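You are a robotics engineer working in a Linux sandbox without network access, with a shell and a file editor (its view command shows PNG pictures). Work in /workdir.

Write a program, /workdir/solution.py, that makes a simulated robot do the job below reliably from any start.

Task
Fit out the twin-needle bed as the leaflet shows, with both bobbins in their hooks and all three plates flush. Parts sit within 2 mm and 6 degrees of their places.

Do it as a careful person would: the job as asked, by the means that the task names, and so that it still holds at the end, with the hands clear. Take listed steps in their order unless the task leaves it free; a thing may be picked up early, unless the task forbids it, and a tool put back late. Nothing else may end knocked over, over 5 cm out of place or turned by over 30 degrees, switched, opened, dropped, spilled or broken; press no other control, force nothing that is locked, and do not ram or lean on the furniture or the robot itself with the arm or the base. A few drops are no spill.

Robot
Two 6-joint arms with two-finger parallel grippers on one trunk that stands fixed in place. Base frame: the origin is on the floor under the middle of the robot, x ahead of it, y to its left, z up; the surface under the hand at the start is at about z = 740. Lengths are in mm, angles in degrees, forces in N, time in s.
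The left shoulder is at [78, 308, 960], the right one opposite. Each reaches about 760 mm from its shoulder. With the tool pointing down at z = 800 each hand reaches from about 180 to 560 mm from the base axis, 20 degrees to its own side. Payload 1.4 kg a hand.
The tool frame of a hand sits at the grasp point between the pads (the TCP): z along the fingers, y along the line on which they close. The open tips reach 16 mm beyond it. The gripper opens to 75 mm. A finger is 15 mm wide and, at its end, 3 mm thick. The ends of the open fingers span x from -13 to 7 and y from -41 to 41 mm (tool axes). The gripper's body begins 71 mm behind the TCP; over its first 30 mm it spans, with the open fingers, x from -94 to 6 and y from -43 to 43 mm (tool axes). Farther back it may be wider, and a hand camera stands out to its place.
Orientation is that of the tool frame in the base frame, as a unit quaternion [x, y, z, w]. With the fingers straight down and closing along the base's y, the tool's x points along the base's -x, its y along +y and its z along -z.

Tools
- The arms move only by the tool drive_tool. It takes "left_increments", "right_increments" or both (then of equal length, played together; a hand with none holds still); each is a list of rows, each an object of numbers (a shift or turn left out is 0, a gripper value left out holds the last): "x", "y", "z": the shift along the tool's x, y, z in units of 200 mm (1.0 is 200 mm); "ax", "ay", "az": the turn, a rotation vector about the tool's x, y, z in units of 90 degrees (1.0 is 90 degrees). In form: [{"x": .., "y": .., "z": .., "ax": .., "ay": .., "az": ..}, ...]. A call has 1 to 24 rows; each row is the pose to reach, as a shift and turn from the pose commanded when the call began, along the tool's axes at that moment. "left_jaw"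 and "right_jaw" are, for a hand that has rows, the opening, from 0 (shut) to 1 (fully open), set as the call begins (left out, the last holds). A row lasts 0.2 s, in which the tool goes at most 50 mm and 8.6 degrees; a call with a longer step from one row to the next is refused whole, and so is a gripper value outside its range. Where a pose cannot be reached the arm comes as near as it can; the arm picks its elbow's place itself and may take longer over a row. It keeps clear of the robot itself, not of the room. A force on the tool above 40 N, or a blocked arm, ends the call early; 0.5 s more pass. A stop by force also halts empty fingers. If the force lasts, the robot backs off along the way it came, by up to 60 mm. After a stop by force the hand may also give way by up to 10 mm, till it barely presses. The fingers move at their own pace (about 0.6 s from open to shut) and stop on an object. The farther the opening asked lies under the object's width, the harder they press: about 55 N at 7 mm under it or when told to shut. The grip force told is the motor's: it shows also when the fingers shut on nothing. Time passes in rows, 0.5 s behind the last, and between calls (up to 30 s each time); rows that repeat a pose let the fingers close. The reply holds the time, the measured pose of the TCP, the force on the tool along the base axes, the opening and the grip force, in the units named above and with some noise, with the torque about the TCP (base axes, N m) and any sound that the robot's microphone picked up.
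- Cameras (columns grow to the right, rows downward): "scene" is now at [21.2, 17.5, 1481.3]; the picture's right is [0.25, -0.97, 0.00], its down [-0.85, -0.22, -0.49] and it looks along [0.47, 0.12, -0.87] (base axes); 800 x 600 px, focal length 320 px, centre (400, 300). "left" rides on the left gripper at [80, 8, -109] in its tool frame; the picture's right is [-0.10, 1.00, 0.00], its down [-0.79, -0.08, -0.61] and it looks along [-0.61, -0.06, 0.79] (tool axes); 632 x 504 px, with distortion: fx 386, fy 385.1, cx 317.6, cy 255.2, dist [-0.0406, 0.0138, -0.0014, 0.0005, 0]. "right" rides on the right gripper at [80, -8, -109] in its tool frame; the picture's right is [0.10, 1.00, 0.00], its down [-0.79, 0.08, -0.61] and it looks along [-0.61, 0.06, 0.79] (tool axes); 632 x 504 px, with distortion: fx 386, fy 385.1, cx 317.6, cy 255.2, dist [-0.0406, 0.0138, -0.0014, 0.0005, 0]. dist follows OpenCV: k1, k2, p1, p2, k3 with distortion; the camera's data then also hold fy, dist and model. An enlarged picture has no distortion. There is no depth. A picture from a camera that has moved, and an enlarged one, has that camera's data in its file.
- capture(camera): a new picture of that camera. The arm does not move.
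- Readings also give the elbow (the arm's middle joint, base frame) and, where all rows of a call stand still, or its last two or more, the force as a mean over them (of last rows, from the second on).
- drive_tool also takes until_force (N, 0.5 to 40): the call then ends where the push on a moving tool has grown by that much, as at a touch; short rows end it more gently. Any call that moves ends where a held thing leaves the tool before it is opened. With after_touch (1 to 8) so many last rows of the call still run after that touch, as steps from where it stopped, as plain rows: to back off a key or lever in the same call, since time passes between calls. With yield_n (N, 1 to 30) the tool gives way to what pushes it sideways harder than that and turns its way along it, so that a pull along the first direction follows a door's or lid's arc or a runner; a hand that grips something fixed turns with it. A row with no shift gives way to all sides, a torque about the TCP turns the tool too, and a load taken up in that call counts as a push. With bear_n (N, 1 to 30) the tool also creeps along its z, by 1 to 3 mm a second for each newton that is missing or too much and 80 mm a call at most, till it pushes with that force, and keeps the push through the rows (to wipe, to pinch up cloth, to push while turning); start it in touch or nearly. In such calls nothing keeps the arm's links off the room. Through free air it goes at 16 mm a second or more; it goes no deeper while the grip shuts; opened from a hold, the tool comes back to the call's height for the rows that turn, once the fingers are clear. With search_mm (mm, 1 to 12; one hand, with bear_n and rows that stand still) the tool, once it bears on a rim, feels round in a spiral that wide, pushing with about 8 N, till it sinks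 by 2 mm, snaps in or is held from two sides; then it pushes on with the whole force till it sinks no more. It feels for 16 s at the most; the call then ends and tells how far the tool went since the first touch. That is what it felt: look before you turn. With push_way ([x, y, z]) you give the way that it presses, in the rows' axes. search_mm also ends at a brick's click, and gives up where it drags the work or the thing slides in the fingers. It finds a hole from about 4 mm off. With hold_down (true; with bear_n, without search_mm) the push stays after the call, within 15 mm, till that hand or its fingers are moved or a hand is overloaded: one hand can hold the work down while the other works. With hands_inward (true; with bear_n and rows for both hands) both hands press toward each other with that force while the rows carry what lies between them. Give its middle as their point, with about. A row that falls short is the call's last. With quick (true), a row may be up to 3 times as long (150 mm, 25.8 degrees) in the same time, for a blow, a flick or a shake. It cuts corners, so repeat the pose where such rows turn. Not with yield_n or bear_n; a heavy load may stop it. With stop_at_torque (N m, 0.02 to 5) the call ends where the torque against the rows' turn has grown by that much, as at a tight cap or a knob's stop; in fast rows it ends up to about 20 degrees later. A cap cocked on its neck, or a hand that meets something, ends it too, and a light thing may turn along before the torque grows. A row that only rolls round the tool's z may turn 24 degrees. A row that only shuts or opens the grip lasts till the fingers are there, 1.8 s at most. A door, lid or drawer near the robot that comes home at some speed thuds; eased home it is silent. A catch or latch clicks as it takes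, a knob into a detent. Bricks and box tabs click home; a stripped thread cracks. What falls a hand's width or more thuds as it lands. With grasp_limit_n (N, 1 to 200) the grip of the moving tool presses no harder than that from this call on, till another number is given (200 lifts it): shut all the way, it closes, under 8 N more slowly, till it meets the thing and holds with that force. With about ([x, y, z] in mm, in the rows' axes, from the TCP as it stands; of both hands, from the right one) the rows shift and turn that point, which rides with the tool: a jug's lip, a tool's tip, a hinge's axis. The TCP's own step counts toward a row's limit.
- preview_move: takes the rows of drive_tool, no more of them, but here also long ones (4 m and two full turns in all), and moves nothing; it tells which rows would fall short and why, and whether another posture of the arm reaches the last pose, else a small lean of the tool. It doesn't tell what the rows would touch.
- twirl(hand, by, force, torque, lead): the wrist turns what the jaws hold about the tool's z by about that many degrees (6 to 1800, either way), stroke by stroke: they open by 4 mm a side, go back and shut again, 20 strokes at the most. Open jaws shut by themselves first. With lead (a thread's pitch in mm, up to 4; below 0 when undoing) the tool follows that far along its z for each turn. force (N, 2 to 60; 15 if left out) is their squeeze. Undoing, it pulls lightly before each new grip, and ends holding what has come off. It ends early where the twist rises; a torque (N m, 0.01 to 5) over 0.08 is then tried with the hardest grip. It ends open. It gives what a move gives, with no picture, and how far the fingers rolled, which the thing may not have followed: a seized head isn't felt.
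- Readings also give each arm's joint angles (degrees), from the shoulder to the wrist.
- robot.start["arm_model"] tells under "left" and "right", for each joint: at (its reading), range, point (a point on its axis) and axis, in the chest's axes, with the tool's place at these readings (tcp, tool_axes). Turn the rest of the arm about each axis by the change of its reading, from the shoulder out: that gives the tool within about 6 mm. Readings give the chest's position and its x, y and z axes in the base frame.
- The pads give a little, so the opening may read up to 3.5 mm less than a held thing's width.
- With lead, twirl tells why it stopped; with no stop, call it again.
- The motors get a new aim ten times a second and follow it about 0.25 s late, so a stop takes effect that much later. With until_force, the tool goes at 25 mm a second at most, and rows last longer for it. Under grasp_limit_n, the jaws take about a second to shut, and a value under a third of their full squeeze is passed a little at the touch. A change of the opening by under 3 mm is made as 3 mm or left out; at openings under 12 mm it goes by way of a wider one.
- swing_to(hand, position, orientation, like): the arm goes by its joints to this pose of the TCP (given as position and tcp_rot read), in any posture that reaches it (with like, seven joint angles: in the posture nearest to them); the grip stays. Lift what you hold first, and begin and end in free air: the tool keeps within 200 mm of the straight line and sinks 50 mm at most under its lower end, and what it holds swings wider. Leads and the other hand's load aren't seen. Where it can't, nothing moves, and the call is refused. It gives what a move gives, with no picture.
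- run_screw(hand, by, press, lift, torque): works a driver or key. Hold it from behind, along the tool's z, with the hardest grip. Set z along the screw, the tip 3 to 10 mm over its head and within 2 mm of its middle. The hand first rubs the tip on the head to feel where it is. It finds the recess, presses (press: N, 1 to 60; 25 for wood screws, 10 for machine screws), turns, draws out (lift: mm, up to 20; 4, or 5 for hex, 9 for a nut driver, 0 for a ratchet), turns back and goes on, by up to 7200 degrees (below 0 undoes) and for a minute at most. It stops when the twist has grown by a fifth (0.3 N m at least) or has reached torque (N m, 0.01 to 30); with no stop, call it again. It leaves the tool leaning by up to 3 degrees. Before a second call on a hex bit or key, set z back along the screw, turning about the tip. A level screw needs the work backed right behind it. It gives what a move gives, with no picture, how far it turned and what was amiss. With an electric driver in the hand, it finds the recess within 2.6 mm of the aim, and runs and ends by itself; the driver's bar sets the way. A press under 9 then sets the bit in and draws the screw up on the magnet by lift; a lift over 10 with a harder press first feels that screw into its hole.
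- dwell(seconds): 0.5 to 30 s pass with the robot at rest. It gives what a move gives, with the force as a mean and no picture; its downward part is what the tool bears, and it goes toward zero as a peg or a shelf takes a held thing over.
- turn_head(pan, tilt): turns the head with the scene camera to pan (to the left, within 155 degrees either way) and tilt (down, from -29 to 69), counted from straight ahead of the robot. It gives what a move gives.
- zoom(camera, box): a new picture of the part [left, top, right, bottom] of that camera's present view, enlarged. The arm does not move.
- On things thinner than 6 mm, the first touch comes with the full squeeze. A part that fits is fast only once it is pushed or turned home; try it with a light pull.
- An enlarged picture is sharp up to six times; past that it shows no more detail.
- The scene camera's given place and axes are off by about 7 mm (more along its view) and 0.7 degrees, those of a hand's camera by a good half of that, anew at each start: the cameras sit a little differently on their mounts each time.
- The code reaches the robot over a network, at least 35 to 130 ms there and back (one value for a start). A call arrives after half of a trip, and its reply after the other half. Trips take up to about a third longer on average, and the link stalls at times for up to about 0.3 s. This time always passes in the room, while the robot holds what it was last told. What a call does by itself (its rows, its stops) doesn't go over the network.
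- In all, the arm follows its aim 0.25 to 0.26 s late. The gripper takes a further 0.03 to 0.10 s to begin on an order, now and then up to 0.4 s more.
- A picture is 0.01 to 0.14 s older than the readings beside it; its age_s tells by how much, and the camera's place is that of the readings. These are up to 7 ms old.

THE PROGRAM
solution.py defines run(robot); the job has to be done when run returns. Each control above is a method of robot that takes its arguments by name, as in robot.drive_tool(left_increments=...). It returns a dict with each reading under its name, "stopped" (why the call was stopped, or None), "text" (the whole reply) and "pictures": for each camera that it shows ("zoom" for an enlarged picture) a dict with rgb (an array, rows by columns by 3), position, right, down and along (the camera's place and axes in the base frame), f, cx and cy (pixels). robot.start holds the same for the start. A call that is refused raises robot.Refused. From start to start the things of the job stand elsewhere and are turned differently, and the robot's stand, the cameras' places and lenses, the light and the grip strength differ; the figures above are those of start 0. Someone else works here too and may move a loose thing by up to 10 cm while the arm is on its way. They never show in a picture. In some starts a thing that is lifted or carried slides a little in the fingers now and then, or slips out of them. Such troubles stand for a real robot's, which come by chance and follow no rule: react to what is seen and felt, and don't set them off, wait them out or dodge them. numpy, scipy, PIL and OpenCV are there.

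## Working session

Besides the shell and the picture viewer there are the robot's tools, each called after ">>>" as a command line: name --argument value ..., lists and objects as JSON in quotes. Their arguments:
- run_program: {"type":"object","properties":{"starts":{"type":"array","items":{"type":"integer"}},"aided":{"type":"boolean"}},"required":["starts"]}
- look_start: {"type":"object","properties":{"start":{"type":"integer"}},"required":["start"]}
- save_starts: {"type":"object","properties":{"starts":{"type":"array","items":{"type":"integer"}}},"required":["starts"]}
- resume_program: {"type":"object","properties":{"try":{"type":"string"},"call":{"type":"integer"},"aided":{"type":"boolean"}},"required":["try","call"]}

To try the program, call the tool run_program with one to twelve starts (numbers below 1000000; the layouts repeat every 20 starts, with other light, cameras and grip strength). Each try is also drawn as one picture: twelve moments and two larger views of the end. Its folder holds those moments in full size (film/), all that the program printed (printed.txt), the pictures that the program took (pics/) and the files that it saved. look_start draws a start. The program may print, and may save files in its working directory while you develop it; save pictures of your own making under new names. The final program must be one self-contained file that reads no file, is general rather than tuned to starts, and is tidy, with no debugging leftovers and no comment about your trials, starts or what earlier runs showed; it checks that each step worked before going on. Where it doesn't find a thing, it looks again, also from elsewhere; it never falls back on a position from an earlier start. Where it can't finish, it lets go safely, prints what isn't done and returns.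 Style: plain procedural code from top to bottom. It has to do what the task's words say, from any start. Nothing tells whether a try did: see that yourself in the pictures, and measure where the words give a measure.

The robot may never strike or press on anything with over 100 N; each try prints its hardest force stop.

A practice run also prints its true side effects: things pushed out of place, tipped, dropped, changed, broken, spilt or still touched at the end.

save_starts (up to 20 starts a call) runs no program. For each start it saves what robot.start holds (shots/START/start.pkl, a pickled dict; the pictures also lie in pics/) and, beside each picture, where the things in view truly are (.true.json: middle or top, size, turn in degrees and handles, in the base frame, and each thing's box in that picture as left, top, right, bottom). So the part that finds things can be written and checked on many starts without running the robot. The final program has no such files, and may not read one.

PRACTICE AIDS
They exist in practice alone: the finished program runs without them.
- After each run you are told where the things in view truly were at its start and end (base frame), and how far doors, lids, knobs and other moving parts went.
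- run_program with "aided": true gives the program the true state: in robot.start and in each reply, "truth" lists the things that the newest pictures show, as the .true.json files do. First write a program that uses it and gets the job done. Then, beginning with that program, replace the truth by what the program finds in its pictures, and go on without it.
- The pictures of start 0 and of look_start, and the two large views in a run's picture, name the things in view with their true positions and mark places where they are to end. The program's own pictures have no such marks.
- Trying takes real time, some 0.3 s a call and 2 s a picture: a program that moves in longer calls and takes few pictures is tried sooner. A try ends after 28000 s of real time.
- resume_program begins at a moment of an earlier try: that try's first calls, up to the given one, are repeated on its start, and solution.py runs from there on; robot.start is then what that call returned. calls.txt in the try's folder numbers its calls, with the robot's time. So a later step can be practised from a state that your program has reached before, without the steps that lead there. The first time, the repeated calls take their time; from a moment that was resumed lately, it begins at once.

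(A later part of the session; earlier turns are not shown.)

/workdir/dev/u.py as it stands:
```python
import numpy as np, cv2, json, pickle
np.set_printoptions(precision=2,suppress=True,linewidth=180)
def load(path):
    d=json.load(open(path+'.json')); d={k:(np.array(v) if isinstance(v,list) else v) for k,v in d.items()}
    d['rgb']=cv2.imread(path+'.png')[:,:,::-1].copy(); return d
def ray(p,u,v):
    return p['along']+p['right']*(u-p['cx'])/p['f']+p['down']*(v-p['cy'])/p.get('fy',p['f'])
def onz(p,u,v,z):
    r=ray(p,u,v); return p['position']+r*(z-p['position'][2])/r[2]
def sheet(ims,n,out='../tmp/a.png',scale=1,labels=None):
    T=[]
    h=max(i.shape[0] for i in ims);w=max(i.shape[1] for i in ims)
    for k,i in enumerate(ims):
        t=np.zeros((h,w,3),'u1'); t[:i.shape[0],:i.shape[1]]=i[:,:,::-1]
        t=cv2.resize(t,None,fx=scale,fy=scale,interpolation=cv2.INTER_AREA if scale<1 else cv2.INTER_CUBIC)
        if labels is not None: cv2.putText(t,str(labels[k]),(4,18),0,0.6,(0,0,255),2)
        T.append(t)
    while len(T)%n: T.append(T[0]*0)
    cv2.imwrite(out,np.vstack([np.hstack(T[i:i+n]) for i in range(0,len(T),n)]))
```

>>> run_program --starts '[10,11,12,13,14,15,16,17,18,19]' --aided true

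```text
start 10: the program ran to its end; ended at 9 s after 13 calls; force stops 0; side effects: none; picture: runs/008_start10/film.png
truly, at the start (base frame, mm): topstitch bobbin middle [556.0, -237.0, 762.0], turned -111.0 degrees; hook cover middle [411.0, 286.0, 765.0], turned -3.0 degrees; topstitch bobbin middle [611.0, -258.0, 762.0], turned -111.0 degrees; hook cover middle [511.0, 281.0, 765.0], turned -3.0 degrees; twin feed dog middle [500.0, -215.0, 762.0], turned -21.0 degrees; brass throat plate middle [322.0, 290.0, 759.0], turned -3.0 degrees; edge guide middle [439.0, -191.0, 758.0], turned -111.0 degrees; bobbin board middle [523.0, -224.0, 750.0], turned -111.0 degrees; plate board middle [421.0, 285.0, 748.0], turned -93.0 degrees
truly, at the end (base frame, mm): topstitch bobbin middle [556.0, -237.0, 762.0], turned -111.0 degrees; hook cover middle [411.0, 286.0, 765.0], turned -3.0 degrees; topstitch bobbin middle [611.0, -258.0, 762.0], turned -111.0 degrees; hook cover middle [511.0, 281.0, 765.0], turned -3.0 degrees; twin feed dog middle [500.0, -215.0, 762.0], turned -21.0 degrees; brass throat plate middle [322.0, 290.0, 759.0], turned -3.0 degrees; edge guide middle [439.0, -191.0, 758.0], turned -111.0 degrees; plate board middle [421.0, 285.0, 748.0], turned -93.0 degrees; bobbin board middle [523.0, -224.0, 750.0], turned -111.0 degrees; tension disc middle [600.0, -565.0, 759.0], turned -90.0 degrees; tension disc middle [660.0, -565.0, 759.0], turned -90.0 degrees
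left t 1.6 cmd [310. 410. 960.] err [-2.7  0.5 -1.4] [-0.01  2.16  2.26] F [2.1, 1.1, 1.3] q [-23.5, 2.1, 0.0, 106.5, 63.4, 90.6, -1.4] []
right t 2.9 cmd [ 310. -410.  960.] err [-4.7  3.4  3.6] [ 0.55  1.61 -1.5 ] F [1.4, -0.3, 1.8] q [-23.3, 1.0, 0.0, 106.4, 64.2, 89.7, -1.8] []
time: 2.9
left_position: [309.0, 411.2, 958.4]
left_tcp_rot: [-0.18, 0.981, 0.017, 0.071]
left_force: [2.0, 1.6, 1.4]
left_moment: [-0.03, 0.03, 0.02]
left_width: 75.0
left_gripper_force: 0.1
left_joint angles: [-23.6, 2.1, 0.0, 106.5, 63.0, 90.1, -2.8]
left_elbow: [86.9, 311.8, 1223.9]
right_position: [305.3, -406.6, 963.6]
right_tcp_rot: [0.186, 0.98, -0.014, 0.071]
right_force: [1.4, -0.3, 1.8]
right_moment: [0.03, 0.05, -0.03]
right_width: 75.0
right_gripper_force: 0.0
right_joint angles: [-23.3, 1.0, 0.0, 106.4, 64.2, 89.7, -1.8]
right_elbow: [83.0, -310.1, 1224.1]
chest position: [-0.1, -0.0, 960.0]
chest axes: [[1.0, -0.0001, 0.0], [0.0001, 1.0, 0.0], [0.0, 0.0, 1.0]]
head pan, tilt: [-0.6, 58.8]
[]
left t 7.0 cmd [310. 410. 960.] err [-1.1  1.4 -1.6] [-0.15  1.69  0.83] F [2.8, 0.4, 0.9] q [-23.6, 2.1, 0.0, 106.5, 63.0, 90.1, -2.8] []
right t 9.0 cmd [ 310. -410.  960.] err [-0.4  0.4  3.1] [ 0.1   0.53 -1.16] F [1.1, 0.2, 1.2] q [-23.5, 1.0, 0.0, 106.5, 63.0, 89.7, -2.4] []

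start 11: the program ran to its end; ended at 9 s after 13 calls; force stops 0; side effects: none; picture: runs/008_start11/film.png
truly, at the start (base frame, mm): topstitch bobbin middle [488.0, 4.0, 762.0], turned -97.0 degrees; hook cover middle [434.0, 427.0, 765.0], turned 10.0 degrees; topstitch bobbin middle [548.0, -3.0, 762.0], turned -97.0 degrees; hook cover middle [533.0, 444.0, 765.0], turned 10.0 degrees; twin feed dog middle [429.0, 11.0, 762.0], turned -7.0 degrees; brass throat plate middle [346.0, 411.0, 759.0], turned 10.0 degrees; edge guide middle [364.0, 20.0, 758.0], turned -97.0 degrees; plate board middle [444.0, 429.0, 748.0], turned -80.0 degrees; bobbin board middle [454.0, 8.0, 750.0], turned -97.0 degrees
truly, at the end (base frame, mm): topstitch bobbin middle [488.0, 4.0, 762.0], turned -97.0 degrees; hook cover middle [434.0, 427.0, 765.0], turned 10.0 degrees; topstitch bobbin middle [548.0, -3.0, 762.0], turned -97.0 degrees; hook cover middle [533.0, 444.0, 765.0], turned 10.0 degrees; twin feed dog middle [429.0, 11.0, 762.0], turned -7.0 degrees; brass throat plate middle [346.0, 411.0, 759.0], turned 10.0 degrees; edge guide middle [364.0, 20.0, 758.0], turned -97.0 degrees; plate board middle [444.0, 429.0, 748.0], turned -80.0 degrees; tension disc middle [550.0, -415.0, 759.0], turned -90.0 degrees; tension disc middle [610.0, -415.0, 759.0], turned -90.0 degrees; disc board middle [610.0, -475.0, 750.0], turned -90.0 degrees; felt washer middle [670.0, -415.0, 759.0], turned -90.0 degrees
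left t 1.0 cmd [310. 410. 960.] err [-7.5  2.6 -2.1] [ 0.    2.95 -3.45] F [2.2, 1.4, 0.8] q [-23.7, 2.0, 0.0, 106.8, 64.0, 90.0, -7.3] []
right t 2.6 cmd [ 310. -410.  960.] err [-3.8  0.3 -2. ] [-0.05  2.64 -1.92] F [2.6, -1.4, 1.1] q [-23.3, 2.2, 0.0, 106.5, 63.7, 90.8, -1.5] []
time: 2.6
left_position: [308.2, 412.1, 957.4]
left_tcp_rot: [-0.167, 0.983, 0.017, 0.071]
left_force: [2.2, 1.1, 1.4]
left_moment: [0.0, 0.09, 0.01]
left_width: 75.0
left_gripper_force: 0.0
left_joint angles: [-23.6, 2.0, 0.0, 106.8, 62.8, 90.0, -4.4]
left_elbow: [86.9, 311.8, 1223.9]
right_position: [306.2, -409.7, 958.0]
right_tcp_rot: [0.189, 0.98, -0.021, 0.063]
right_force: [2.6, -1.4, 1.1]
right_moment: [0.0, 0.09, -0.02]
right_width: 75.0
right_gripper_force: 0.0
right_joint angles: [-23.3, 2.2, 0.0, 106.5, 63.7, 90.8, -1.5]
right_elbow: [87.1, -311.9, 1224.0]
chest position: [-0.1, 0.2, 960.1]
chest axes: [[1.0, -0.0001, 0.0], [0.0001, 1.0, 0.0], [0.0, 0.0, 1.0]]
head pan, tilt: [17.7, 58.1]
[]
left t 6.4 cmd [310. 410. 960.] err [-1.9  2.2 -2.6] [-0.03  1.73 -0.67] F [2.1, 0.8, 0.3] q [-23.6, 2.0, 0.0, 106.8, 62.8, 90.0, -4.4] []
right t 8.4 cmd [ 310. -410.  960.] err [-2.2 -0.8 -2.2] [-0.02  2.07 -0.75] F [2.4, 0.9, 1.0] q [-23.5, 2.2, 0.0, 106.6, 63.2, 90.3, -2.9] []

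start 12: the program ran to its end; ended at 7 s after 13 calls; force stops 0; side effects: none; picture: runs/008_start12/film.png
truly, at the start (base frame, mm): topstitch bobbin middle [570.0, -271.0, 762.0], turned -76.0 degrees; hook cover middle [482.0, 223.0, 765.0], turned 2.0 degrees; topstitch bobbin middle [629.0, -257.0, 762.0], turned -76.0 degrees; hook cover middle [581.0, 227.0, 765.0], turned 2.0 degrees; twin feed dog middle [512.0, -286.0, 762.0], turned 14.0 degrees; brass throat plate middle [392.0, 220.0, 759.0], turned 2.0 degrees; edge guide middle [449.0, -301.0, 758.0], turned -76.0 degrees; plate board middle [492.0, 223.0, 748.0], turned -88.0 degrees; bobbin board middle [536.0, -280.0, 750.0], turned -76.0 degrees
truly, at the end (base frame, mm): topstitch bobbin middle [570.0, -271.0, 762.0], turned -76.0 degrees; hook cover middle [482.0, 223.0, 765.0], turned 2.0 degrees; topstitch bobbin middle [629.0, -257.0, 762.0], turned -76.0 degrees; hook cover middle [581.0, 227.0, 765.0], turned 2.0 degrees; twin feed dog middle [512.0, -286.0, 762.0], turned 14.0 degrees; brass throat plate middle [392.0, 220.0, 759.0], turned 2.0 degrees; edge guide middle [449.0, -301.0, 758.0], turned -76.0 degrees; plate board middle [492.0, 223.0, 748.0], turned -88.0 degrees; bobbin board middle [536.0, -280.0, 750.0], turned -76.0 degrees; tension disc middle [600.0, -615.0, 759.0], turned -90.0 degrees
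left t 0.9 cmd [310. 410. 960.] err [-8.1  0.6 -0.7] [ 0.26  3.56 -2.24] F [2.3, 1.1, 1.5] q [-23.2, 2.1, 0.0, 106.4, 64.7, 90.7, -5.6] []
right t 2.0 cmd [ 310. -410.  960.] err [-8.9  4.7  1.7] [ 0.59  1.37 -1.15] F [-1.1, 1.1, -0.9] q [-23.5, -0.1, 0.0, 107.9, 63.6, 89.6, -2.3] []
time: 2.0
left_position: [308.5, 411.5, 958.4]
left_tcp_rot: [-0.163, 0.984, 0.02, 0.07]
left_force: [2.5, -0.1, 0.1]
left_moment: [-0.01, 0.08, -0.04]
left_width: 75.0
left_gripper_force: 0.0
left_joint angles: [-23.2, 2.1, 0.0, 106.6, 63.0, 90.3, -4.5]
left_elbow: [87.0, 312.2, 1224.0]
right_position: [301.1, -405.3, 961.7]
right_tcp_rot: [0.183, 0.98, -0.013, 0.073]
right_force: [-1.1, 1.1, -0.9]
right_moment: [0.02, 0.07, -0.01]
right_width: 75.0
right_gripper_force: 0.0
right_joint angles: [-23.5, -0.1, 0.0, 107.9, 63.6, 89.6, -2.3]
right_elbow: [78.1, -308.1, 1224.0]
chest position: [0.2, 0.1, 960.0]
chest axes: [[1.0, 0.0, 0.0], [0.0, 1.0, 0.0], [0.0, 0.0, 1.0]]
head pan, tilt: [12.2, 56.7]
[]
left t 5.6 cmd [310. 410. 960.] err [-0.6  1.1 -2.5] [ 0.14  1.66 -1.13] F [2.1, 0.9, 0.1] q [-23.3, 2.0, 0.0, 106.7, 62.7, 90.1, -4.5] []
right t 7.3 cmd [ 310. -410.  960.] err [-5.7  2.   1.5] [ 0.16  0.53 -0.57] F [-0.6, 0.6, -0.2] q [-23.6, -0.1, 0.0, 108.0, 62.7, 89.6, -2.9] []

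start 13: the program ran to its end; ended at 8 s after 13 calls; force stops 0; side effects: none; picture: runs/008_start13/film.png
truly, at the start (base frame, mm): topstitch bobbin middle [546.0, -160.0, 762.0], turned -119.0 degrees; hook cover middle [445.0, 319.0, 765.0], turned -3.0 degrees; topstitch bobbin middle [599.0, -190.0, 762.0], turned -119.0 degrees; hook cover middle [545.0, 313.0, 765.0], turned -3.0 degrees; twin feed dog middle [494.0, -131.0, 762.0], turned -29.0 degrees; brass throat plate middle [355.0, 324.0, 759.0], turned -3.0 degrees; edge guide middle [438.0, -99.0, 758.0], turned -119.0 degrees; bobbin board middle [516.0, -143.0, 750.0], turned -119.0 degrees; plate board middle [455.0, 318.0, 748.0], turned -93.0 degrees; tension disc middle [550.0, -515.0, 759.0], turned -90.0 degrees
truly, at the end (base frame, mm): topstitch bobbin middle [546.0, -160.0, 762.0], turned -119.0 degrees; hook cover middle [445.0, 319.0, 765.0], turned -3.0 degrees; topstitch bobbin middle [599.0, -190.0, 762.0], turned -119.0 degrees; hook cover middle [545.0, 313.0, 765.0], turned -3.0 degrees; twin feed dog middle [494.0, -131.0, 762.0], turned -29.0 degrees; brass throat plate middle [355.0, 324.0, 759.0], turned -3.0 degrees; edge guide middle [438.0, -99.0, 758.0], turned -119.0 degrees; plate board middle [455.0, 318.0, 748.0], turned -93.0 degrees; tension disc middle [550.0, -515.0, 759.0], turned -90.0 degrees; tension disc middle [610.0, -515.0, 759.0], turned -90.0 degrees; disc board middle [610.0, -575.0, 750.0], turned -90.0 degrees; bobbin board middle [516.0, -143.0, 750.0], turned -119.0 degrees; felt washer middle [670.0, -515.0, 759.0], turned -90.0 degrees
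left t 0.9 cmd [310. 410. 960.] err [-10.4   3.4   0.1] [ 0.15  3.54 -2.38] F [2.8, 1.2, 1.4] q [-23.9, 1.9, 0.0, 106.4, 64.9, 90.6, -6.4] []
right t 2.2 cmd [ 310. -410.  960.] err [-2.6  1.3 -1. ] [ 0.65  2.06 -1.73] F [2.3, -0.7, 1.0] q [-23.5, 2.0, 0.0, 106.4, 63.7, 89.9, -1.8] []
time: 2.2
left_position: [307.3, 414.4, 959.3]
left_tcp_rot: [-0.172, 0.982, 0.023, 0.071]
left_force: [2.4, 1.2, 1.3]
left_moment: [0.04, 0.0, -0.01]
left_width: 75.2
left_gripper_force: 0.1
left_joint angles: [-23.8, 1.9, 0.0, 106.5, 63.1, 90.6, -4.0]
left_elbow: [86.1, 312.1, 1224.1]
right_position: [307.4, -408.7, 959.0]
right_tcp_rot: [0.188, 0.98, -0.014, 0.067]
right_force: [2.3, -0.7, 1.0]
right_moment: [0.03, 0.08, -0.04]
right_width: 75.2
right_gripper_force: 0.0
right_joint angles: [-23.5, 2.0, 0.0, 106.4, 63.7, 89.9, -1.8]
right_elbow: [87.0, -311.9, 1223.9]
chest position: [-0.0, -0.2, 960.0]
chest axes: [[1.0, -0.0001, 0.0], [0.0001, 1.0, 0.0], [0.0, 0.0, 1.0]]
head pan, tilt: [13.5, 57.2]
[]
left t 6.1 cmd [310. 410. 960.] err [-2.9  3.8 -1.1] [ 0.39  1.68 -0.05] F [1.2, 1.5, 1.1] q [-23.9, 1.7, 0.0, 106.8, 62.9, 90.4, -4.0] []
right t 7.9 cmd [ 310. -410.  960.] err [-0.8 -0.6 -1.9] [ 0.14  1.69 -0.72] F [2.3, -1.5, 0.9] q [-23.5, 2.0, 0.0, 106.6, 63.0, 89.9, -2.9] []

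start 14: the program ran to its end; ended at 9 s after 13 calls; force stops 0; side effects: none; picture: runs/008_start14/film.png
truly, at the start (base frame, mm): topstitch bobbin middle [483.0, -124.0, 762.0], turned -121.0 degrees; hook cover middle [427.0, 323.0, 765.0], turned 10.0 degrees; topstitch bobbin middle [534.0, -155.0, 762.0], turned -121.0 degrees; hook cover middle [526.0, 341.0, 765.0], turned 10.0 degrees; twin feed dog middle [432.0, -92.0, 762.0], turned -31.0 degrees; brass throat plate middle [339.0, 307.0, 759.0], turned 10.0 degrees; edge guide middle [377.0, -58.0, 758.0], turned -121.0 degrees; bobbin board middle [453.0, -105.0, 750.0], turned -121.0 degrees; plate board middle [437.0, 325.0, 748.0], turned -80.0 degrees
truly, at the end (base frame, mm): topstitch bobbin middle [483.0, -124.0, 762.0], turned -121.0 degrees; hook cover middle [427.0, 323.0, 765.0], turned 10.0 degrees; topstitch bobbin middle [534.0, -155.0, 762.0], turned -121.0 degrees; hook cover middle [526.0, 341.0, 765.0], turned 10.0 degrees; twin feed dog middle [432.0, -92.0, 762.0], turned -31.0 degrees; brass throat plate middle [339.0, 307.0, 759.0], turned 10.0 degrees; edge guide middle [377.0, -58.0, 758.0], turned -121.0 degrees; plate board middle [437.0, 325.0, 748.0], turned -80.0 degrees; tension disc middle [550.0, -515.0, 759.0], turned -90.0 degrees; tension disc middle [610.0, -515.0, 759.0], turned -90.0 degrees; bobbin board middle [453.0, -105.0, 750.0], turned -121.0 degrees; disc board middle [610.0, -575.0, 750.0], turned -90.0 degrees; felt washer middle [670.0, -515.0, 759.0], turned -90.0 degrees
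left t 1.5 cmd [310. 410. 960.] err [-4.2 -1.5 -1.5] [-0.61  2.41  1.97] F [2.4, 0.8, 1.1] q [-23.5, 2.1, 0.0, 106.6, 63.8, 90.1, -1.5] []
right t 2.9 cmd [ 310. -410.  960.] err [-3.2  3.2 -1.9] [ 1.27  2.3  -1.69] F [3.0, -0.5, 2.0] q [-23.5, 2.2, 0.0, 106.5, 63.9, 89.4, -1.8] []
time: 2.9
left_position: [308.3, 410.6, 958.1]
left_tcp_rot: [-0.181, 0.981, 0.017, 0.07]
left_force: [2.9, 0.6, 1.0]
left_moment: [0.02, 0.06, 0.05]
left_width: 74.9
left_gripper_force: 0.0
left_joint angles: [-23.6, 2.1, 0.0, 106.6, 63.0, 90.1, -2.7]
left_elbow: [87.0, 311.9, 1224.0]
right_position: [306.8, -406.8, 958.1]
right_tcp_rot: [0.188, 0.98, -0.009, 0.064]
right_force: [3.0, -0.5, 2.0]
right_moment: [0.0, 0.11, -0.01]
right_width: 74.9
right_gripper_force: 0.1
right_joint angles: [-23.5, 2.2, 0.0, 106.5, 63.9, 89.4, -1.8]
right_elbow: [88.1, -312.1, 1224.1]
chest position: [-0.0, -0.2, 960.0]
chest axes: [[1.0, -0.0001, 0.0], [0.0001, 1.0, 0.0], [0.0, 0.0, 1.0]]
head pan, tilt: [16.6, 49.1]
[]
left t 6.9 cmd [310. 410. 960.] err [-2.   0.5 -2.1] [-0.29  1.78  0.83] F [2.2, 1.1, 0.8] q [-23.6, 2.0, 0.0, 106.8, 63.0, 90.0, -2.7] []
right t 8.9 cmd [ 310. -410.  960.] err [-0.3  0.6 -2.1] [ 0.79  1.46 -0.55] F [2.4, -0.2, 1.5] q [-23.6, 2.2, 0.0, 106.5, 63.0, 89.4, -3.0] []

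start 15: the program ran to its end; ended at 9 s after 13 calls; force stops 0; side effects: none; picture: runs/008_start15/film.png
truly, at the start (base frame, mm): topstitch bobbin middle [439.0, -101.0, 762.0], turned -124.0 degrees; hook cover middle [367.0, 279.0, 765.0], turned 12.0 degrees; topstitch bobbin middle [489.0, -134.0, 762.0], turned -124.0 degrees; hook cover middle [465.0, 300.0, 765.0], turned 12.0 degrees; twin feed dog middle [389.0, -68.0, 762.0], turned -34.0 degrees; brass throat plate middle [279.0, 260.0, 759.0], turned 12.0 degrees; edge guide middle [335.0, -31.0, 758.0], turned -124.0 degrees; bobbin board middle [410.0, -81.0, 750.0], turned -124.0 degrees; plate board middle [377.0, 281.0, 748.0], turned -78.0 degrees
truly, at the end (base frame, mm): topstitch bobbin middle [439.0, -101.0, 762.0], turned -124.0 degrees; hook cover middle [367.0, 279.0, 765.0], turned 12.0 degrees; topstitch bobbin middle [489.0, -134.0, 762.0], turned -124.0 degrees; hook cover middle [465.0, 300.0, 765.0], turned 12.0 degrees; twin feed dog middle [389.0, -68.0, 762.0], turned -34.0 degrees; brass throat plate middle [279.0, 260.0, 759.0], turned 12.0 degrees; edge guide middle [335.0, -31.0, 758.0], turned -124.0 degrees; plate board middle [377.0, 281.0, 748.0], turned -78.0 degrees; tension disc middle [550.0, -515.0, 759.0], turned -90.0 degrees; tension disc middle [610.0, -515.0, 759.0], turned -90.0 degrees; bobbin board middle [410.0, -81.0, 750.0], turned -124.0 degrees; disc board middle [610.0, -575.0, 750.0], turned -90.0 degrees; felt washer middle [670.0, -515.0, 759.0], turned -90.0 degrees
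left t 1.6 cmd [310. 410. 960.] err [-2.3 -0.1 -0.5] [0.15 2.07 1.93] F [2.2, 1.0, 1.8] q [-23.3, 2.1, 0.0, 106.4, 63.5, 90.7, -1.5] []
right t 2.9 cmd [ 310. -410.  960.] err [-1.8  1.7 -1.7] [ 0.73  1.8  -1.85] F [2.1, -1.1, 0.5] q [-23.4, 2.0, 0.0, 106.7, 63.3, 89.8, -1.6] []
time: 2.9
left_position: [309.4, 410.6, 958.7]
left_tcp_rot: [-0.181, 0.981, 0.018, 0.071]
left_force: [3.2, 1.0, 1.1]
left_moment: [-0.02, 0.05, 0.03]
left_width: 75.2
left_gripper_force: 0.0
left_joint angles: [-23.4, 2.1, 0.0, 106.4, 63.0, 90.2, -2.5]
left_elbow: [86.8, 312.0, 1224.1]
right_position: [308.2, -408.3, 958.3]
right_tcp_rot: [0.189, 0.979, -0.013, 0.069]
right_force: [2.1, -1.1, 0.5]
right_moment: [0.0, 0.05, -0.02]
right_width: 75.2
right_gripper_force: 0.1
right_joint angles: [-23.4, 2.0, 0.0, 106.7, 63.3, 89.8, -1.6]
right_elbow: [87.1, -311.9, 1223.9]
chest position: [-0.0, 0.1, 960.3]
chest axes: [[1.0, -0.0001, 0.0], [0.0001, 1.0, 0.0], [0.0, 0.0, 1.0]]
head pan, tilt: [3.6, 61.8]
[]
left t 6.4 cmd [310. 410. 960.] err [-0.7  0.6 -1.4] [-0.04  1.71  0.84] F [1.7, 1.5, 1.1] q [-23.4, 2.1, 0.0, 106.4, 63.0, 90.2, -2.6] []
right t 8.4 cmd [ 310. -410.  960.] err [ 0.   0.  -2.2] [ 0.32  1.31 -0.81] F [2.8, -1.5, 1.1] q [-23.4, 2.0, 0.0, 106.7, 62.6, 89.8, -2.6] []

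start 16: the program ran to its end; ended at 9 s after 13 calls; force stops 0; side effects: none; picture: runs/008_start16/film.png
truly, at the start (base frame, mm): topstitch bobbin middle [512.0, -153.0, 762.0], turned -90.0 degrees; hook cover middle [352.0, 339.0, 765.0], turned -6.0 degrees; topstitch bobbin middle [572.0, -154.0, 762.0], turned -90.0 degrees; hook cover middle [451.0, 328.0, 765.0], turned -6.0 degrees; twin feed dog middle [452.0, -153.0, 762.0], turned 0.0 degrees; brass throat plate middle [262.0, 348.0, 759.0], turned -6.0 degrees; edge guide middle [387.0, -152.0, 758.0], turned -90.0 degrees; bobbin board middle [477.0, -153.0, 750.0], turned -90.0 degrees; plate board middle [362.0, 338.0, 748.0], turned -96.0 degrees; tension disc middle [550.0, -515.0, 759.0], turned -90.0 degrees
truly, at the end (base frame, mm): topstitch bobbin middle [512.0, -153.0, 762.0], turned -90.0 degrees; hook cover middle [352.0, 339.0, 765.0], turned -6.0 degrees; topstitch bobbin middle [572.0, -154.0, 762.0], turned -90.0 degrees; hook cover middle [451.0, 328.0, 765.0], turned -6.0 degrees; twin feed dog middle [452.0, -153.0, 762.0], turned 0.0 degrees; brass throat plate middle [262.0, 348.0, 759.0], turned -6.0 degrees; edge guide middle [387.0, -152.0, 758.0], turned -90.0 degrees; plate board middle [362.0, 338.0, 748.0], turned -96.0 degrees; tension disc middle [550.0, -515.0, 759.0], turned -90.0 degrees; bobbin board middle [477.0, -153.0, 750.0], turned -90.0 degrees; tension disc middle [610.0, -515.0, 759.0], turned -90.0 degrees; disc board middle [610.0, -575.0, 750.0], turned -90.0 degrees; felt washer middle [670.0, -515.0, 759.0], turned -90.0 degrees
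left t 1.6 cmd [310. 410. 960.] err [-3.3 -1.7 -1. ] [-0.52  2.42  2.23] F [2.8, 0.7, 1.0] q [-23.3, 2.1, 0.0, 106.4, 63.9, 90.2, -1.3] []
right t 2.9 cmd [ 310. -410.  960.] err [-3.3  3.3 -1.7] [ 1.38  2.28 -1.68] F [3.0, -1.8, 0.5] q [-23.6, 2.2, 0.0, 106.5, 63.9, 89.2, -1.7] []
time: 2.9
left_position: [308.7, 410.5, 958.6]
left_tcp_rot: [-0.18, 0.981, 0.018, 0.069]
left_force: [2.4, 0.5, 1.9]
left_moment: [-0.01, 0.11, 0.04]
left_width: 75.0
left_gripper_force: 0.0
left_joint angles: [-23.4, 2.1, 0.0, 106.4, 63.2, 90.2, -2.6]
left_elbow: [87.0, 311.7, 1224.3]
right_position: [306.7, -406.7, 958.3]
right_tcp_rot: [0.188, 0.98, -0.008, 0.064]
right_force: [3.0, -1.8, 0.5]
right_moment: [0.03, 0.09, -0.02]
right_width: 75.0
right_gripper_force: 0.0
right_joint angles: [-23.6, 2.2, 0.0, 106.5, 63.9, 89.2, -1.7]
right_elbow: [88.1, -312.1, 1224.0]
chest position: [-0.2, -0.1, 960.0]
chest axes: [[1.0, -0.0001, 0.0], [0.0001, 1.0, 0.0], [0.0, 0.0, 1.0]]
head pan, tilt: [10.9, 59.7]
[]
left t 6.9 cmd [310. 410. 960.] err [-1.8  0.7 -1.2] [-0.03  1.84  0.49] F [2.0, 0.8, 0.9] q [-23.4, 2.0, 0.0, 106.6, 63.1, 90.2, -3.0] []
right t 8.9 cmd [ 310. -410.  960.] err [-1.4  1.1 -2.2] [ 1.09  1.64 -0.98] F [2.0, -0.1, 1.1] q [-23.7, 2.2, 0.0, 106.6, 63.2, 89.3, -2.6] []

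start 17: the program ran to its end; ended at 8 s after 13 calls; force stops 0; side effects: none; picture: runs/008_start17/film.png
truly, at the start (base frame, mm): topstitch bobbin middle [525.0, -214.0, 762.0], turned -108.0 degrees; hook cover middle [389.0, 238.0, 765.0], turned 15.0 degrees; topstitch bobbin middle [582.0, -232.0, 762.0], turned -108.0 degrees; hook cover middle [485.0, 265.0, 765.0], turned 15.0 degrees; twin feed dog middle [468.0, -195.0, 762.0], turned -18.0 degrees; brass throat plate middle [302.0, 214.0, 759.0], turned 15.0 degrees; edge guide middle [406.0, -174.0, 758.0], turned -108.0 degrees; bobbin board middle [492.0, -203.0, 750.0], turned -108.0 degrees; plate board middle [398.0, 241.0, 748.0], turned -75.0 degrees
truly, at the end (base frame, mm): topstitch bobbin middle [525.0, -214.0, 762.0], turned -108.0 degrees; hook cover middle [389.0, 238.0, 765.0], turned 15.0 degrees; topstitch bobbin middle [582.0, -232.0, 762.0], turned -108.0 degrees; hook cover middle [485.0, 265.0, 765.0], turned 15.0 degrees; twin feed dog middle [468.0, -195.0, 762.0], turned -18.0 degrees; brass throat plate middle [302.0, 214.0, 759.0], turned 15.0 degrees; edge guide middle [406.0, -174.0, 758.0], turned -108.0 degrees; plate board middle [398.0, 241.0, 748.0], turned -75.0 degrees; tension disc middle [550.0, -565.0, 759.0], turned -90.0 degrees; bobbin board middle [492.0, -203.0, 750.0], turned -108.0 degrees; tension disc middle [610.0, -565.0, 759.0], turned -90.0 degrees; disc board middle [610.0, -625.0, 750.0], turned -90.0 degrees; felt washer middle [670.0, -565.0, 759.0], turned -90.0 degrees
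left t 1.6 cmd [310. 410. 960.] err [-4.3  0.3 -1.9] [0.18 2.55 1.93] F [3.1, 0.6, 0.9] q [-23.3, 2.0, 0.0, 106.7, 63.6, 90.9, -1.6] []
right t 2.8 cmd [ 310. -410.  960.] err [-3.4  3.4 -1.4] [ 0.93  2.36 -1.72] F [2.8, -0.2, 0.6] q [-23.3, 2.1, 0.0, 106.5, 63.9, 89.7, -1.6] []
time: 2.8
left_position: [307.7, 410.9, 957.8]
left_tcp_rot: [-0.177, 0.982, 0.019, 0.069]
left_force: [2.0, 0.3, 1.6]
left_moment: [-0.01, 0.1, 0.04]
left_width: 75.1
left_gripper_force: 0.0
left_joint angles: [-23.5, 2.0, 0.0, 106.7, 63.1, 90.3, -3.0]
left_elbow: [87.1, 312.0, 1224.0]
right_position: [306.6, -406.6, 958.6]
right_tcp_rot: [0.188, 0.98, -0.012, 0.064]
right_force: [2.8, -0.2, 0.6]
right_moment: [0.03, 0.08, -0.01]
right_width: 75.1
right_gripper_force: 0.1
right_joint angles: [-23.3, 2.1, 0.0, 106.5, 63.9, 89.7, -1.6]
right_elbow: [87.0, -312.2, 1223.9]
chest position: [-0.2, -0.2, 960.1]
chest axes: [[1.0, -0.0001, 0.0], [0.0001, 1.0, 0.0], [0.0, 0.0, 1.0]]
head pan, tilt: [-0.9, 61.0]
[]
left t 6.1 cmd [310. 410. 960.] err [-1.8  1.1 -2.2] [0.18 1.87 0.64] F [1.7, 1.4, 0.8] q [-23.5, 2.0, 0.0, 106.7, 63.0, 90.3, -3.0] []
right t 8.0 cmd [ 310. -410.  960.] err [-1.4  0.4 -2. ] [ 0.49  1.75 -0.58] F [2.2, -1.2, 2.3] q [-23.5, 2.1, 0.0, 106.6, 63.2, 89.7, -2.9] []

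start 18: the program ran to its end; ended at 7 s after 13 calls; force stops 0; side effects: none; picture: runs/008_start18/film.png
truly, at the start (base frame, mm): topstitch bobbin middle [423.0, -68.0, 762.0], turned -113.0 degrees; hook cover middle [423.0, 412.0, 765.0], turned 4.0 degrees; topstitch bobbin middle [479.0, -91.0, 762.0], turned -113.0 degrees; hook cover middle [523.0, 419.0, 765.0], turned 4.0 degrees; twin feed dog middle [368.0, -45.0, 762.0], turned -23.0 degrees; brass throat plate middle [333.0, 406.0, 759.0], turned 4.0 degrees; edge guide middle [308.0, -19.0, 758.0], turned -113.0 degrees; bobbin board middle [391.0, -54.0, 750.0], turned -113.0 degrees; plate board middle [433.0, 413.0, 748.0], turned -86.0 degrees
truly, at the end (base frame, mm): topstitch bobbin middle [423.0, -68.0, 762.0], turned -113.0 degrees; hook cover middle [423.0, 412.0, 765.0], turned 4.0 degrees; topstitch bobbin middle [479.0, -91.0, 762.0], turned -113.0 degrees; hook cover middle [523.0, 419.0, 765.0], turned 4.0 degrees; twin feed dog middle [368.0, -45.0, 762.0], turned -23.0 degrees; brass throat plate middle [333.0, 406.0, 759.0], turned 4.0 degrees; edge guide middle [308.0, -19.0, 758.0], turned -113.0 degrees; plate board middle [433.0, 413.0, 748.0], turned -86.0 degrees; tension disc middle [550.0, -465.0, 759.0], turned -90.0 degrees; tension disc middle [610.0, -465.0, 759.0], turned -90.0 degrees; disc board middle [610.0, -525.0, 750.0], turned -90.0 degrees; felt washer middle [670.0, -465.0, 759.0], turned -90.0 degrees; bobbin board middle [391.0, -54.0, 750.0], turned -113.0 degrees
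left t 0.9 cmd [310. 410. 960.] err [-7.9  3.4 -1.4] [-0.2   3.25 -3.1 ] F [2.2, 1.5, 1.4] q [-23.9, 2.2, 0.0, 106.4, 64.4, 90.1, -7.0] []
right t 2.3 cmd [ 310. -410.  960.] err [-3.1  2.  -1.2] [ 0.82  2.26 -1.95] F [2.9, -0.3, 0.7] q [-23.5, 2.1, 0.0, 106.5, 63.8, 89.8, -1.6] []
time: 2.3
left_position: [307.6, 413.3, 958.0]
left_tcp_rot: [-0.17, 0.983, 0.018, 0.07]
left_force: [1.5, 1.3, 0.8]
left_moment: [-0.03, 0.04, -0.03]
left_width: 75.0
left_gripper_force: 0.1
left_joint angles: [-23.9, 2.1, 0.0, 106.6, 63.0, 90.0, -4.2]
left_elbow: [86.8, 312.1, 1224.2]
right_position: [306.9, -408.0, 958.8]
right_tcp_rot: [0.19, 0.98, -0.013, 0.065]
right_force: [2.9, -0.3, 0.7]
right_moment: [0.0, 0.07, -0.01]
right_width: 75.0
right_gripper_force: 0.0
right_joint angles: [-23.5, 2.1, 0.0, 106.5, 63.8, 89.8, -1.6]
right_elbow: [87.2, -312.1, 1224.0]
chest position: [-0.0, -0.0, 959.9]
chest axes: [[1.0, -0.0001, 0.0], [0.0001, 1.0, 0.0], [0.0, 0.0, 1.0]]
head pan, tilt: [15.4, 60.3]
[]
left t 5.8 cmd [310. 410. 960.] err [-2.2  3.3 -2. ] [0.16 1.64 0.04] F [2.2, 2.0, 0.3] q [-23.9, 2.0, 0.0, 106.7, 62.8, 90.1, -3.9] []
right t 7.4 cmd [ 310. -410.  960.] err [-2.2  0.1 -2.6] [ 0.36  1.66 -0.59] F [2.1, -0.2, 0.9] q [-23.5, 1.9, 0.0, 106.9, 62.9, 89.8, -2.9] []

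start 19: the program ran to its end; ended at 7 s after 13 calls; force stops 0; side effects: none; picture: runs/008_start19/film.png
truly, at the start (base frame, mm): topstitch bobbin middle [485.0, -241.0, 762.0], turned -82.0 degrees; hook cover middle [426.0, 276.0, 765.0], turned -1.0 degrees; topstitch bobbin middle [545.0, -233.0, 762.0], turned -82.0 degrees; hook cover middle [525.0, 274.0, 765.0], turned -1.0 degrees; twin feed dog middle [426.0, -249.0, 762.0], turned 8.0 degrees; brass throat plate middle [336.0, 278.0, 759.0], turned -1.0 degrees; edge guide middle [361.0, -257.0, 758.0], turned -82.0 degrees; bobbin board middle [451.0, -245.0, 750.0], turned -82.0 degrees; plate board middle [435.0, 276.0, 748.0], turned -91.0 degrees; tension disc middle [550.0, -615.0, 759.0], turned -90.0 degrees
truly, at the end (base frame, mm): topstitch bobbin middle [485.0, -241.0, 762.0], turned -82.0 degrees; hook cover middle [426.0, 276.0, 765.0], turned -1.0 degrees; topstitch bobbin middle [545.0, -233.0, 762.0], turned -82.0 degrees; hook cover middle [525.0, 274.0, 765.0], turned -1.0 degrees; twin feed dog middle [426.0, -249.0, 762.0], turned 8.0 degrees; brass throat plate middle [336.0, 278.0, 759.0], turned -1.0 degrees; edge guide middle [361.0, -257.0, 758.0], turned -82.0 degrees; plate board middle [435.0, 276.0, 748.0], turned -91.0 degrees; bobbin board middle [451.0, -245.0, 750.0], turned -82.0 degrees; tension disc middle [550.0, -615.0, 759.0], turned -90.0 degrees; tension disc middle [610.0, -615.0, 759.0], turned -90.0 degrees
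left t 0.9 cmd [310. 410. 960.] err [-8.4 -0.5 -0.9] [-0.34  3.57 -2.17] F [2.1, 0.7, 1.4] q [-23.3, 2.2, 0.0, 106.4, 64.9, 90.2, -5.6] []
right t 1.9 cmd [ 310. -410.  960.] err [-6.4 -0.1 -0.5] [0.25 2.74 0.2 ] F [3.3, -1.5, 1.9] q [-23.6, 1.9, 0.0, 106.5, 64.3, 90.2, -3.8] []
time: 1.9
left_position: [308.0, 410.7, 957.3]
left_tcp_rot: [-0.167, 0.983, 0.019, 0.069]
left_force: [1.0, 1.7, 1.0]
left_moment: [-0.01, 0.07, -0.03]
left_width: 75.0
left_gripper_force: 0.2
left_joint angles: [-23.3, 2.1, 0.0, 106.8, 63.0, 90.2, -4.0]
left_elbow: [87.1, 312.0, 1223.9]
right_position: [303.6, -410.1, 959.5]
right_tcp_rot: [0.171, 0.983, -0.017, 0.062]
right_force: [3.3, -1.5, 1.9]
right_moment: [0.01, 0.07, 0.03]
right_width: 75.0
right_gripper_force: 0.0
right_joint angles: [-23.6, 1.9, 0.0, 106.5, 64.3, 90.2, -3.8]
right_elbow: [85.9, -311.9, 1224.1]
chest position: [0.1, -0.2, 960.0]
chest axes: [[1.0, 0.0, 0.0], [0.0, 1.0, 0.0], [0.0, 0.0, 1.0]]
head pan, tilt: [-4.6, 59.9]
[]
left t 5.2 cmd [310. 410. 960.] err [-2.1  0.9 -2.5] [ 0.16  2.   -0.64] F [1.8, 1.4, 1.7] q [-23.3, 2.1, 0.0, 106.7, 63.0, 90.2, -4.0] []
right t 7.0 cmd [ 310. -410.  960.] err [-2.6 -2.2 -2. ] [-0.13  1.87  0.06] F [1.4, -0.9, 0.8] q [-23.7, 1.9, 0.0, 106.8, 62.9, 90.2, -3.8] []
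```

```bash
cd /workdir/dev; cat >> u.py <<'E'
def survey(s): return pickle.load(open(f'/workdir/runs/00{7+s//10}_start{s}/log.pkl','rb'))
E
python -c "
from u import *
ims=[]
for s in (12,11,3):
    L=survey(s); ims+=[L[i]['rgb'] for i in (3,2,1,4)]
sheet(ims,4,scale=.6)"
```

```text
(no output)
```

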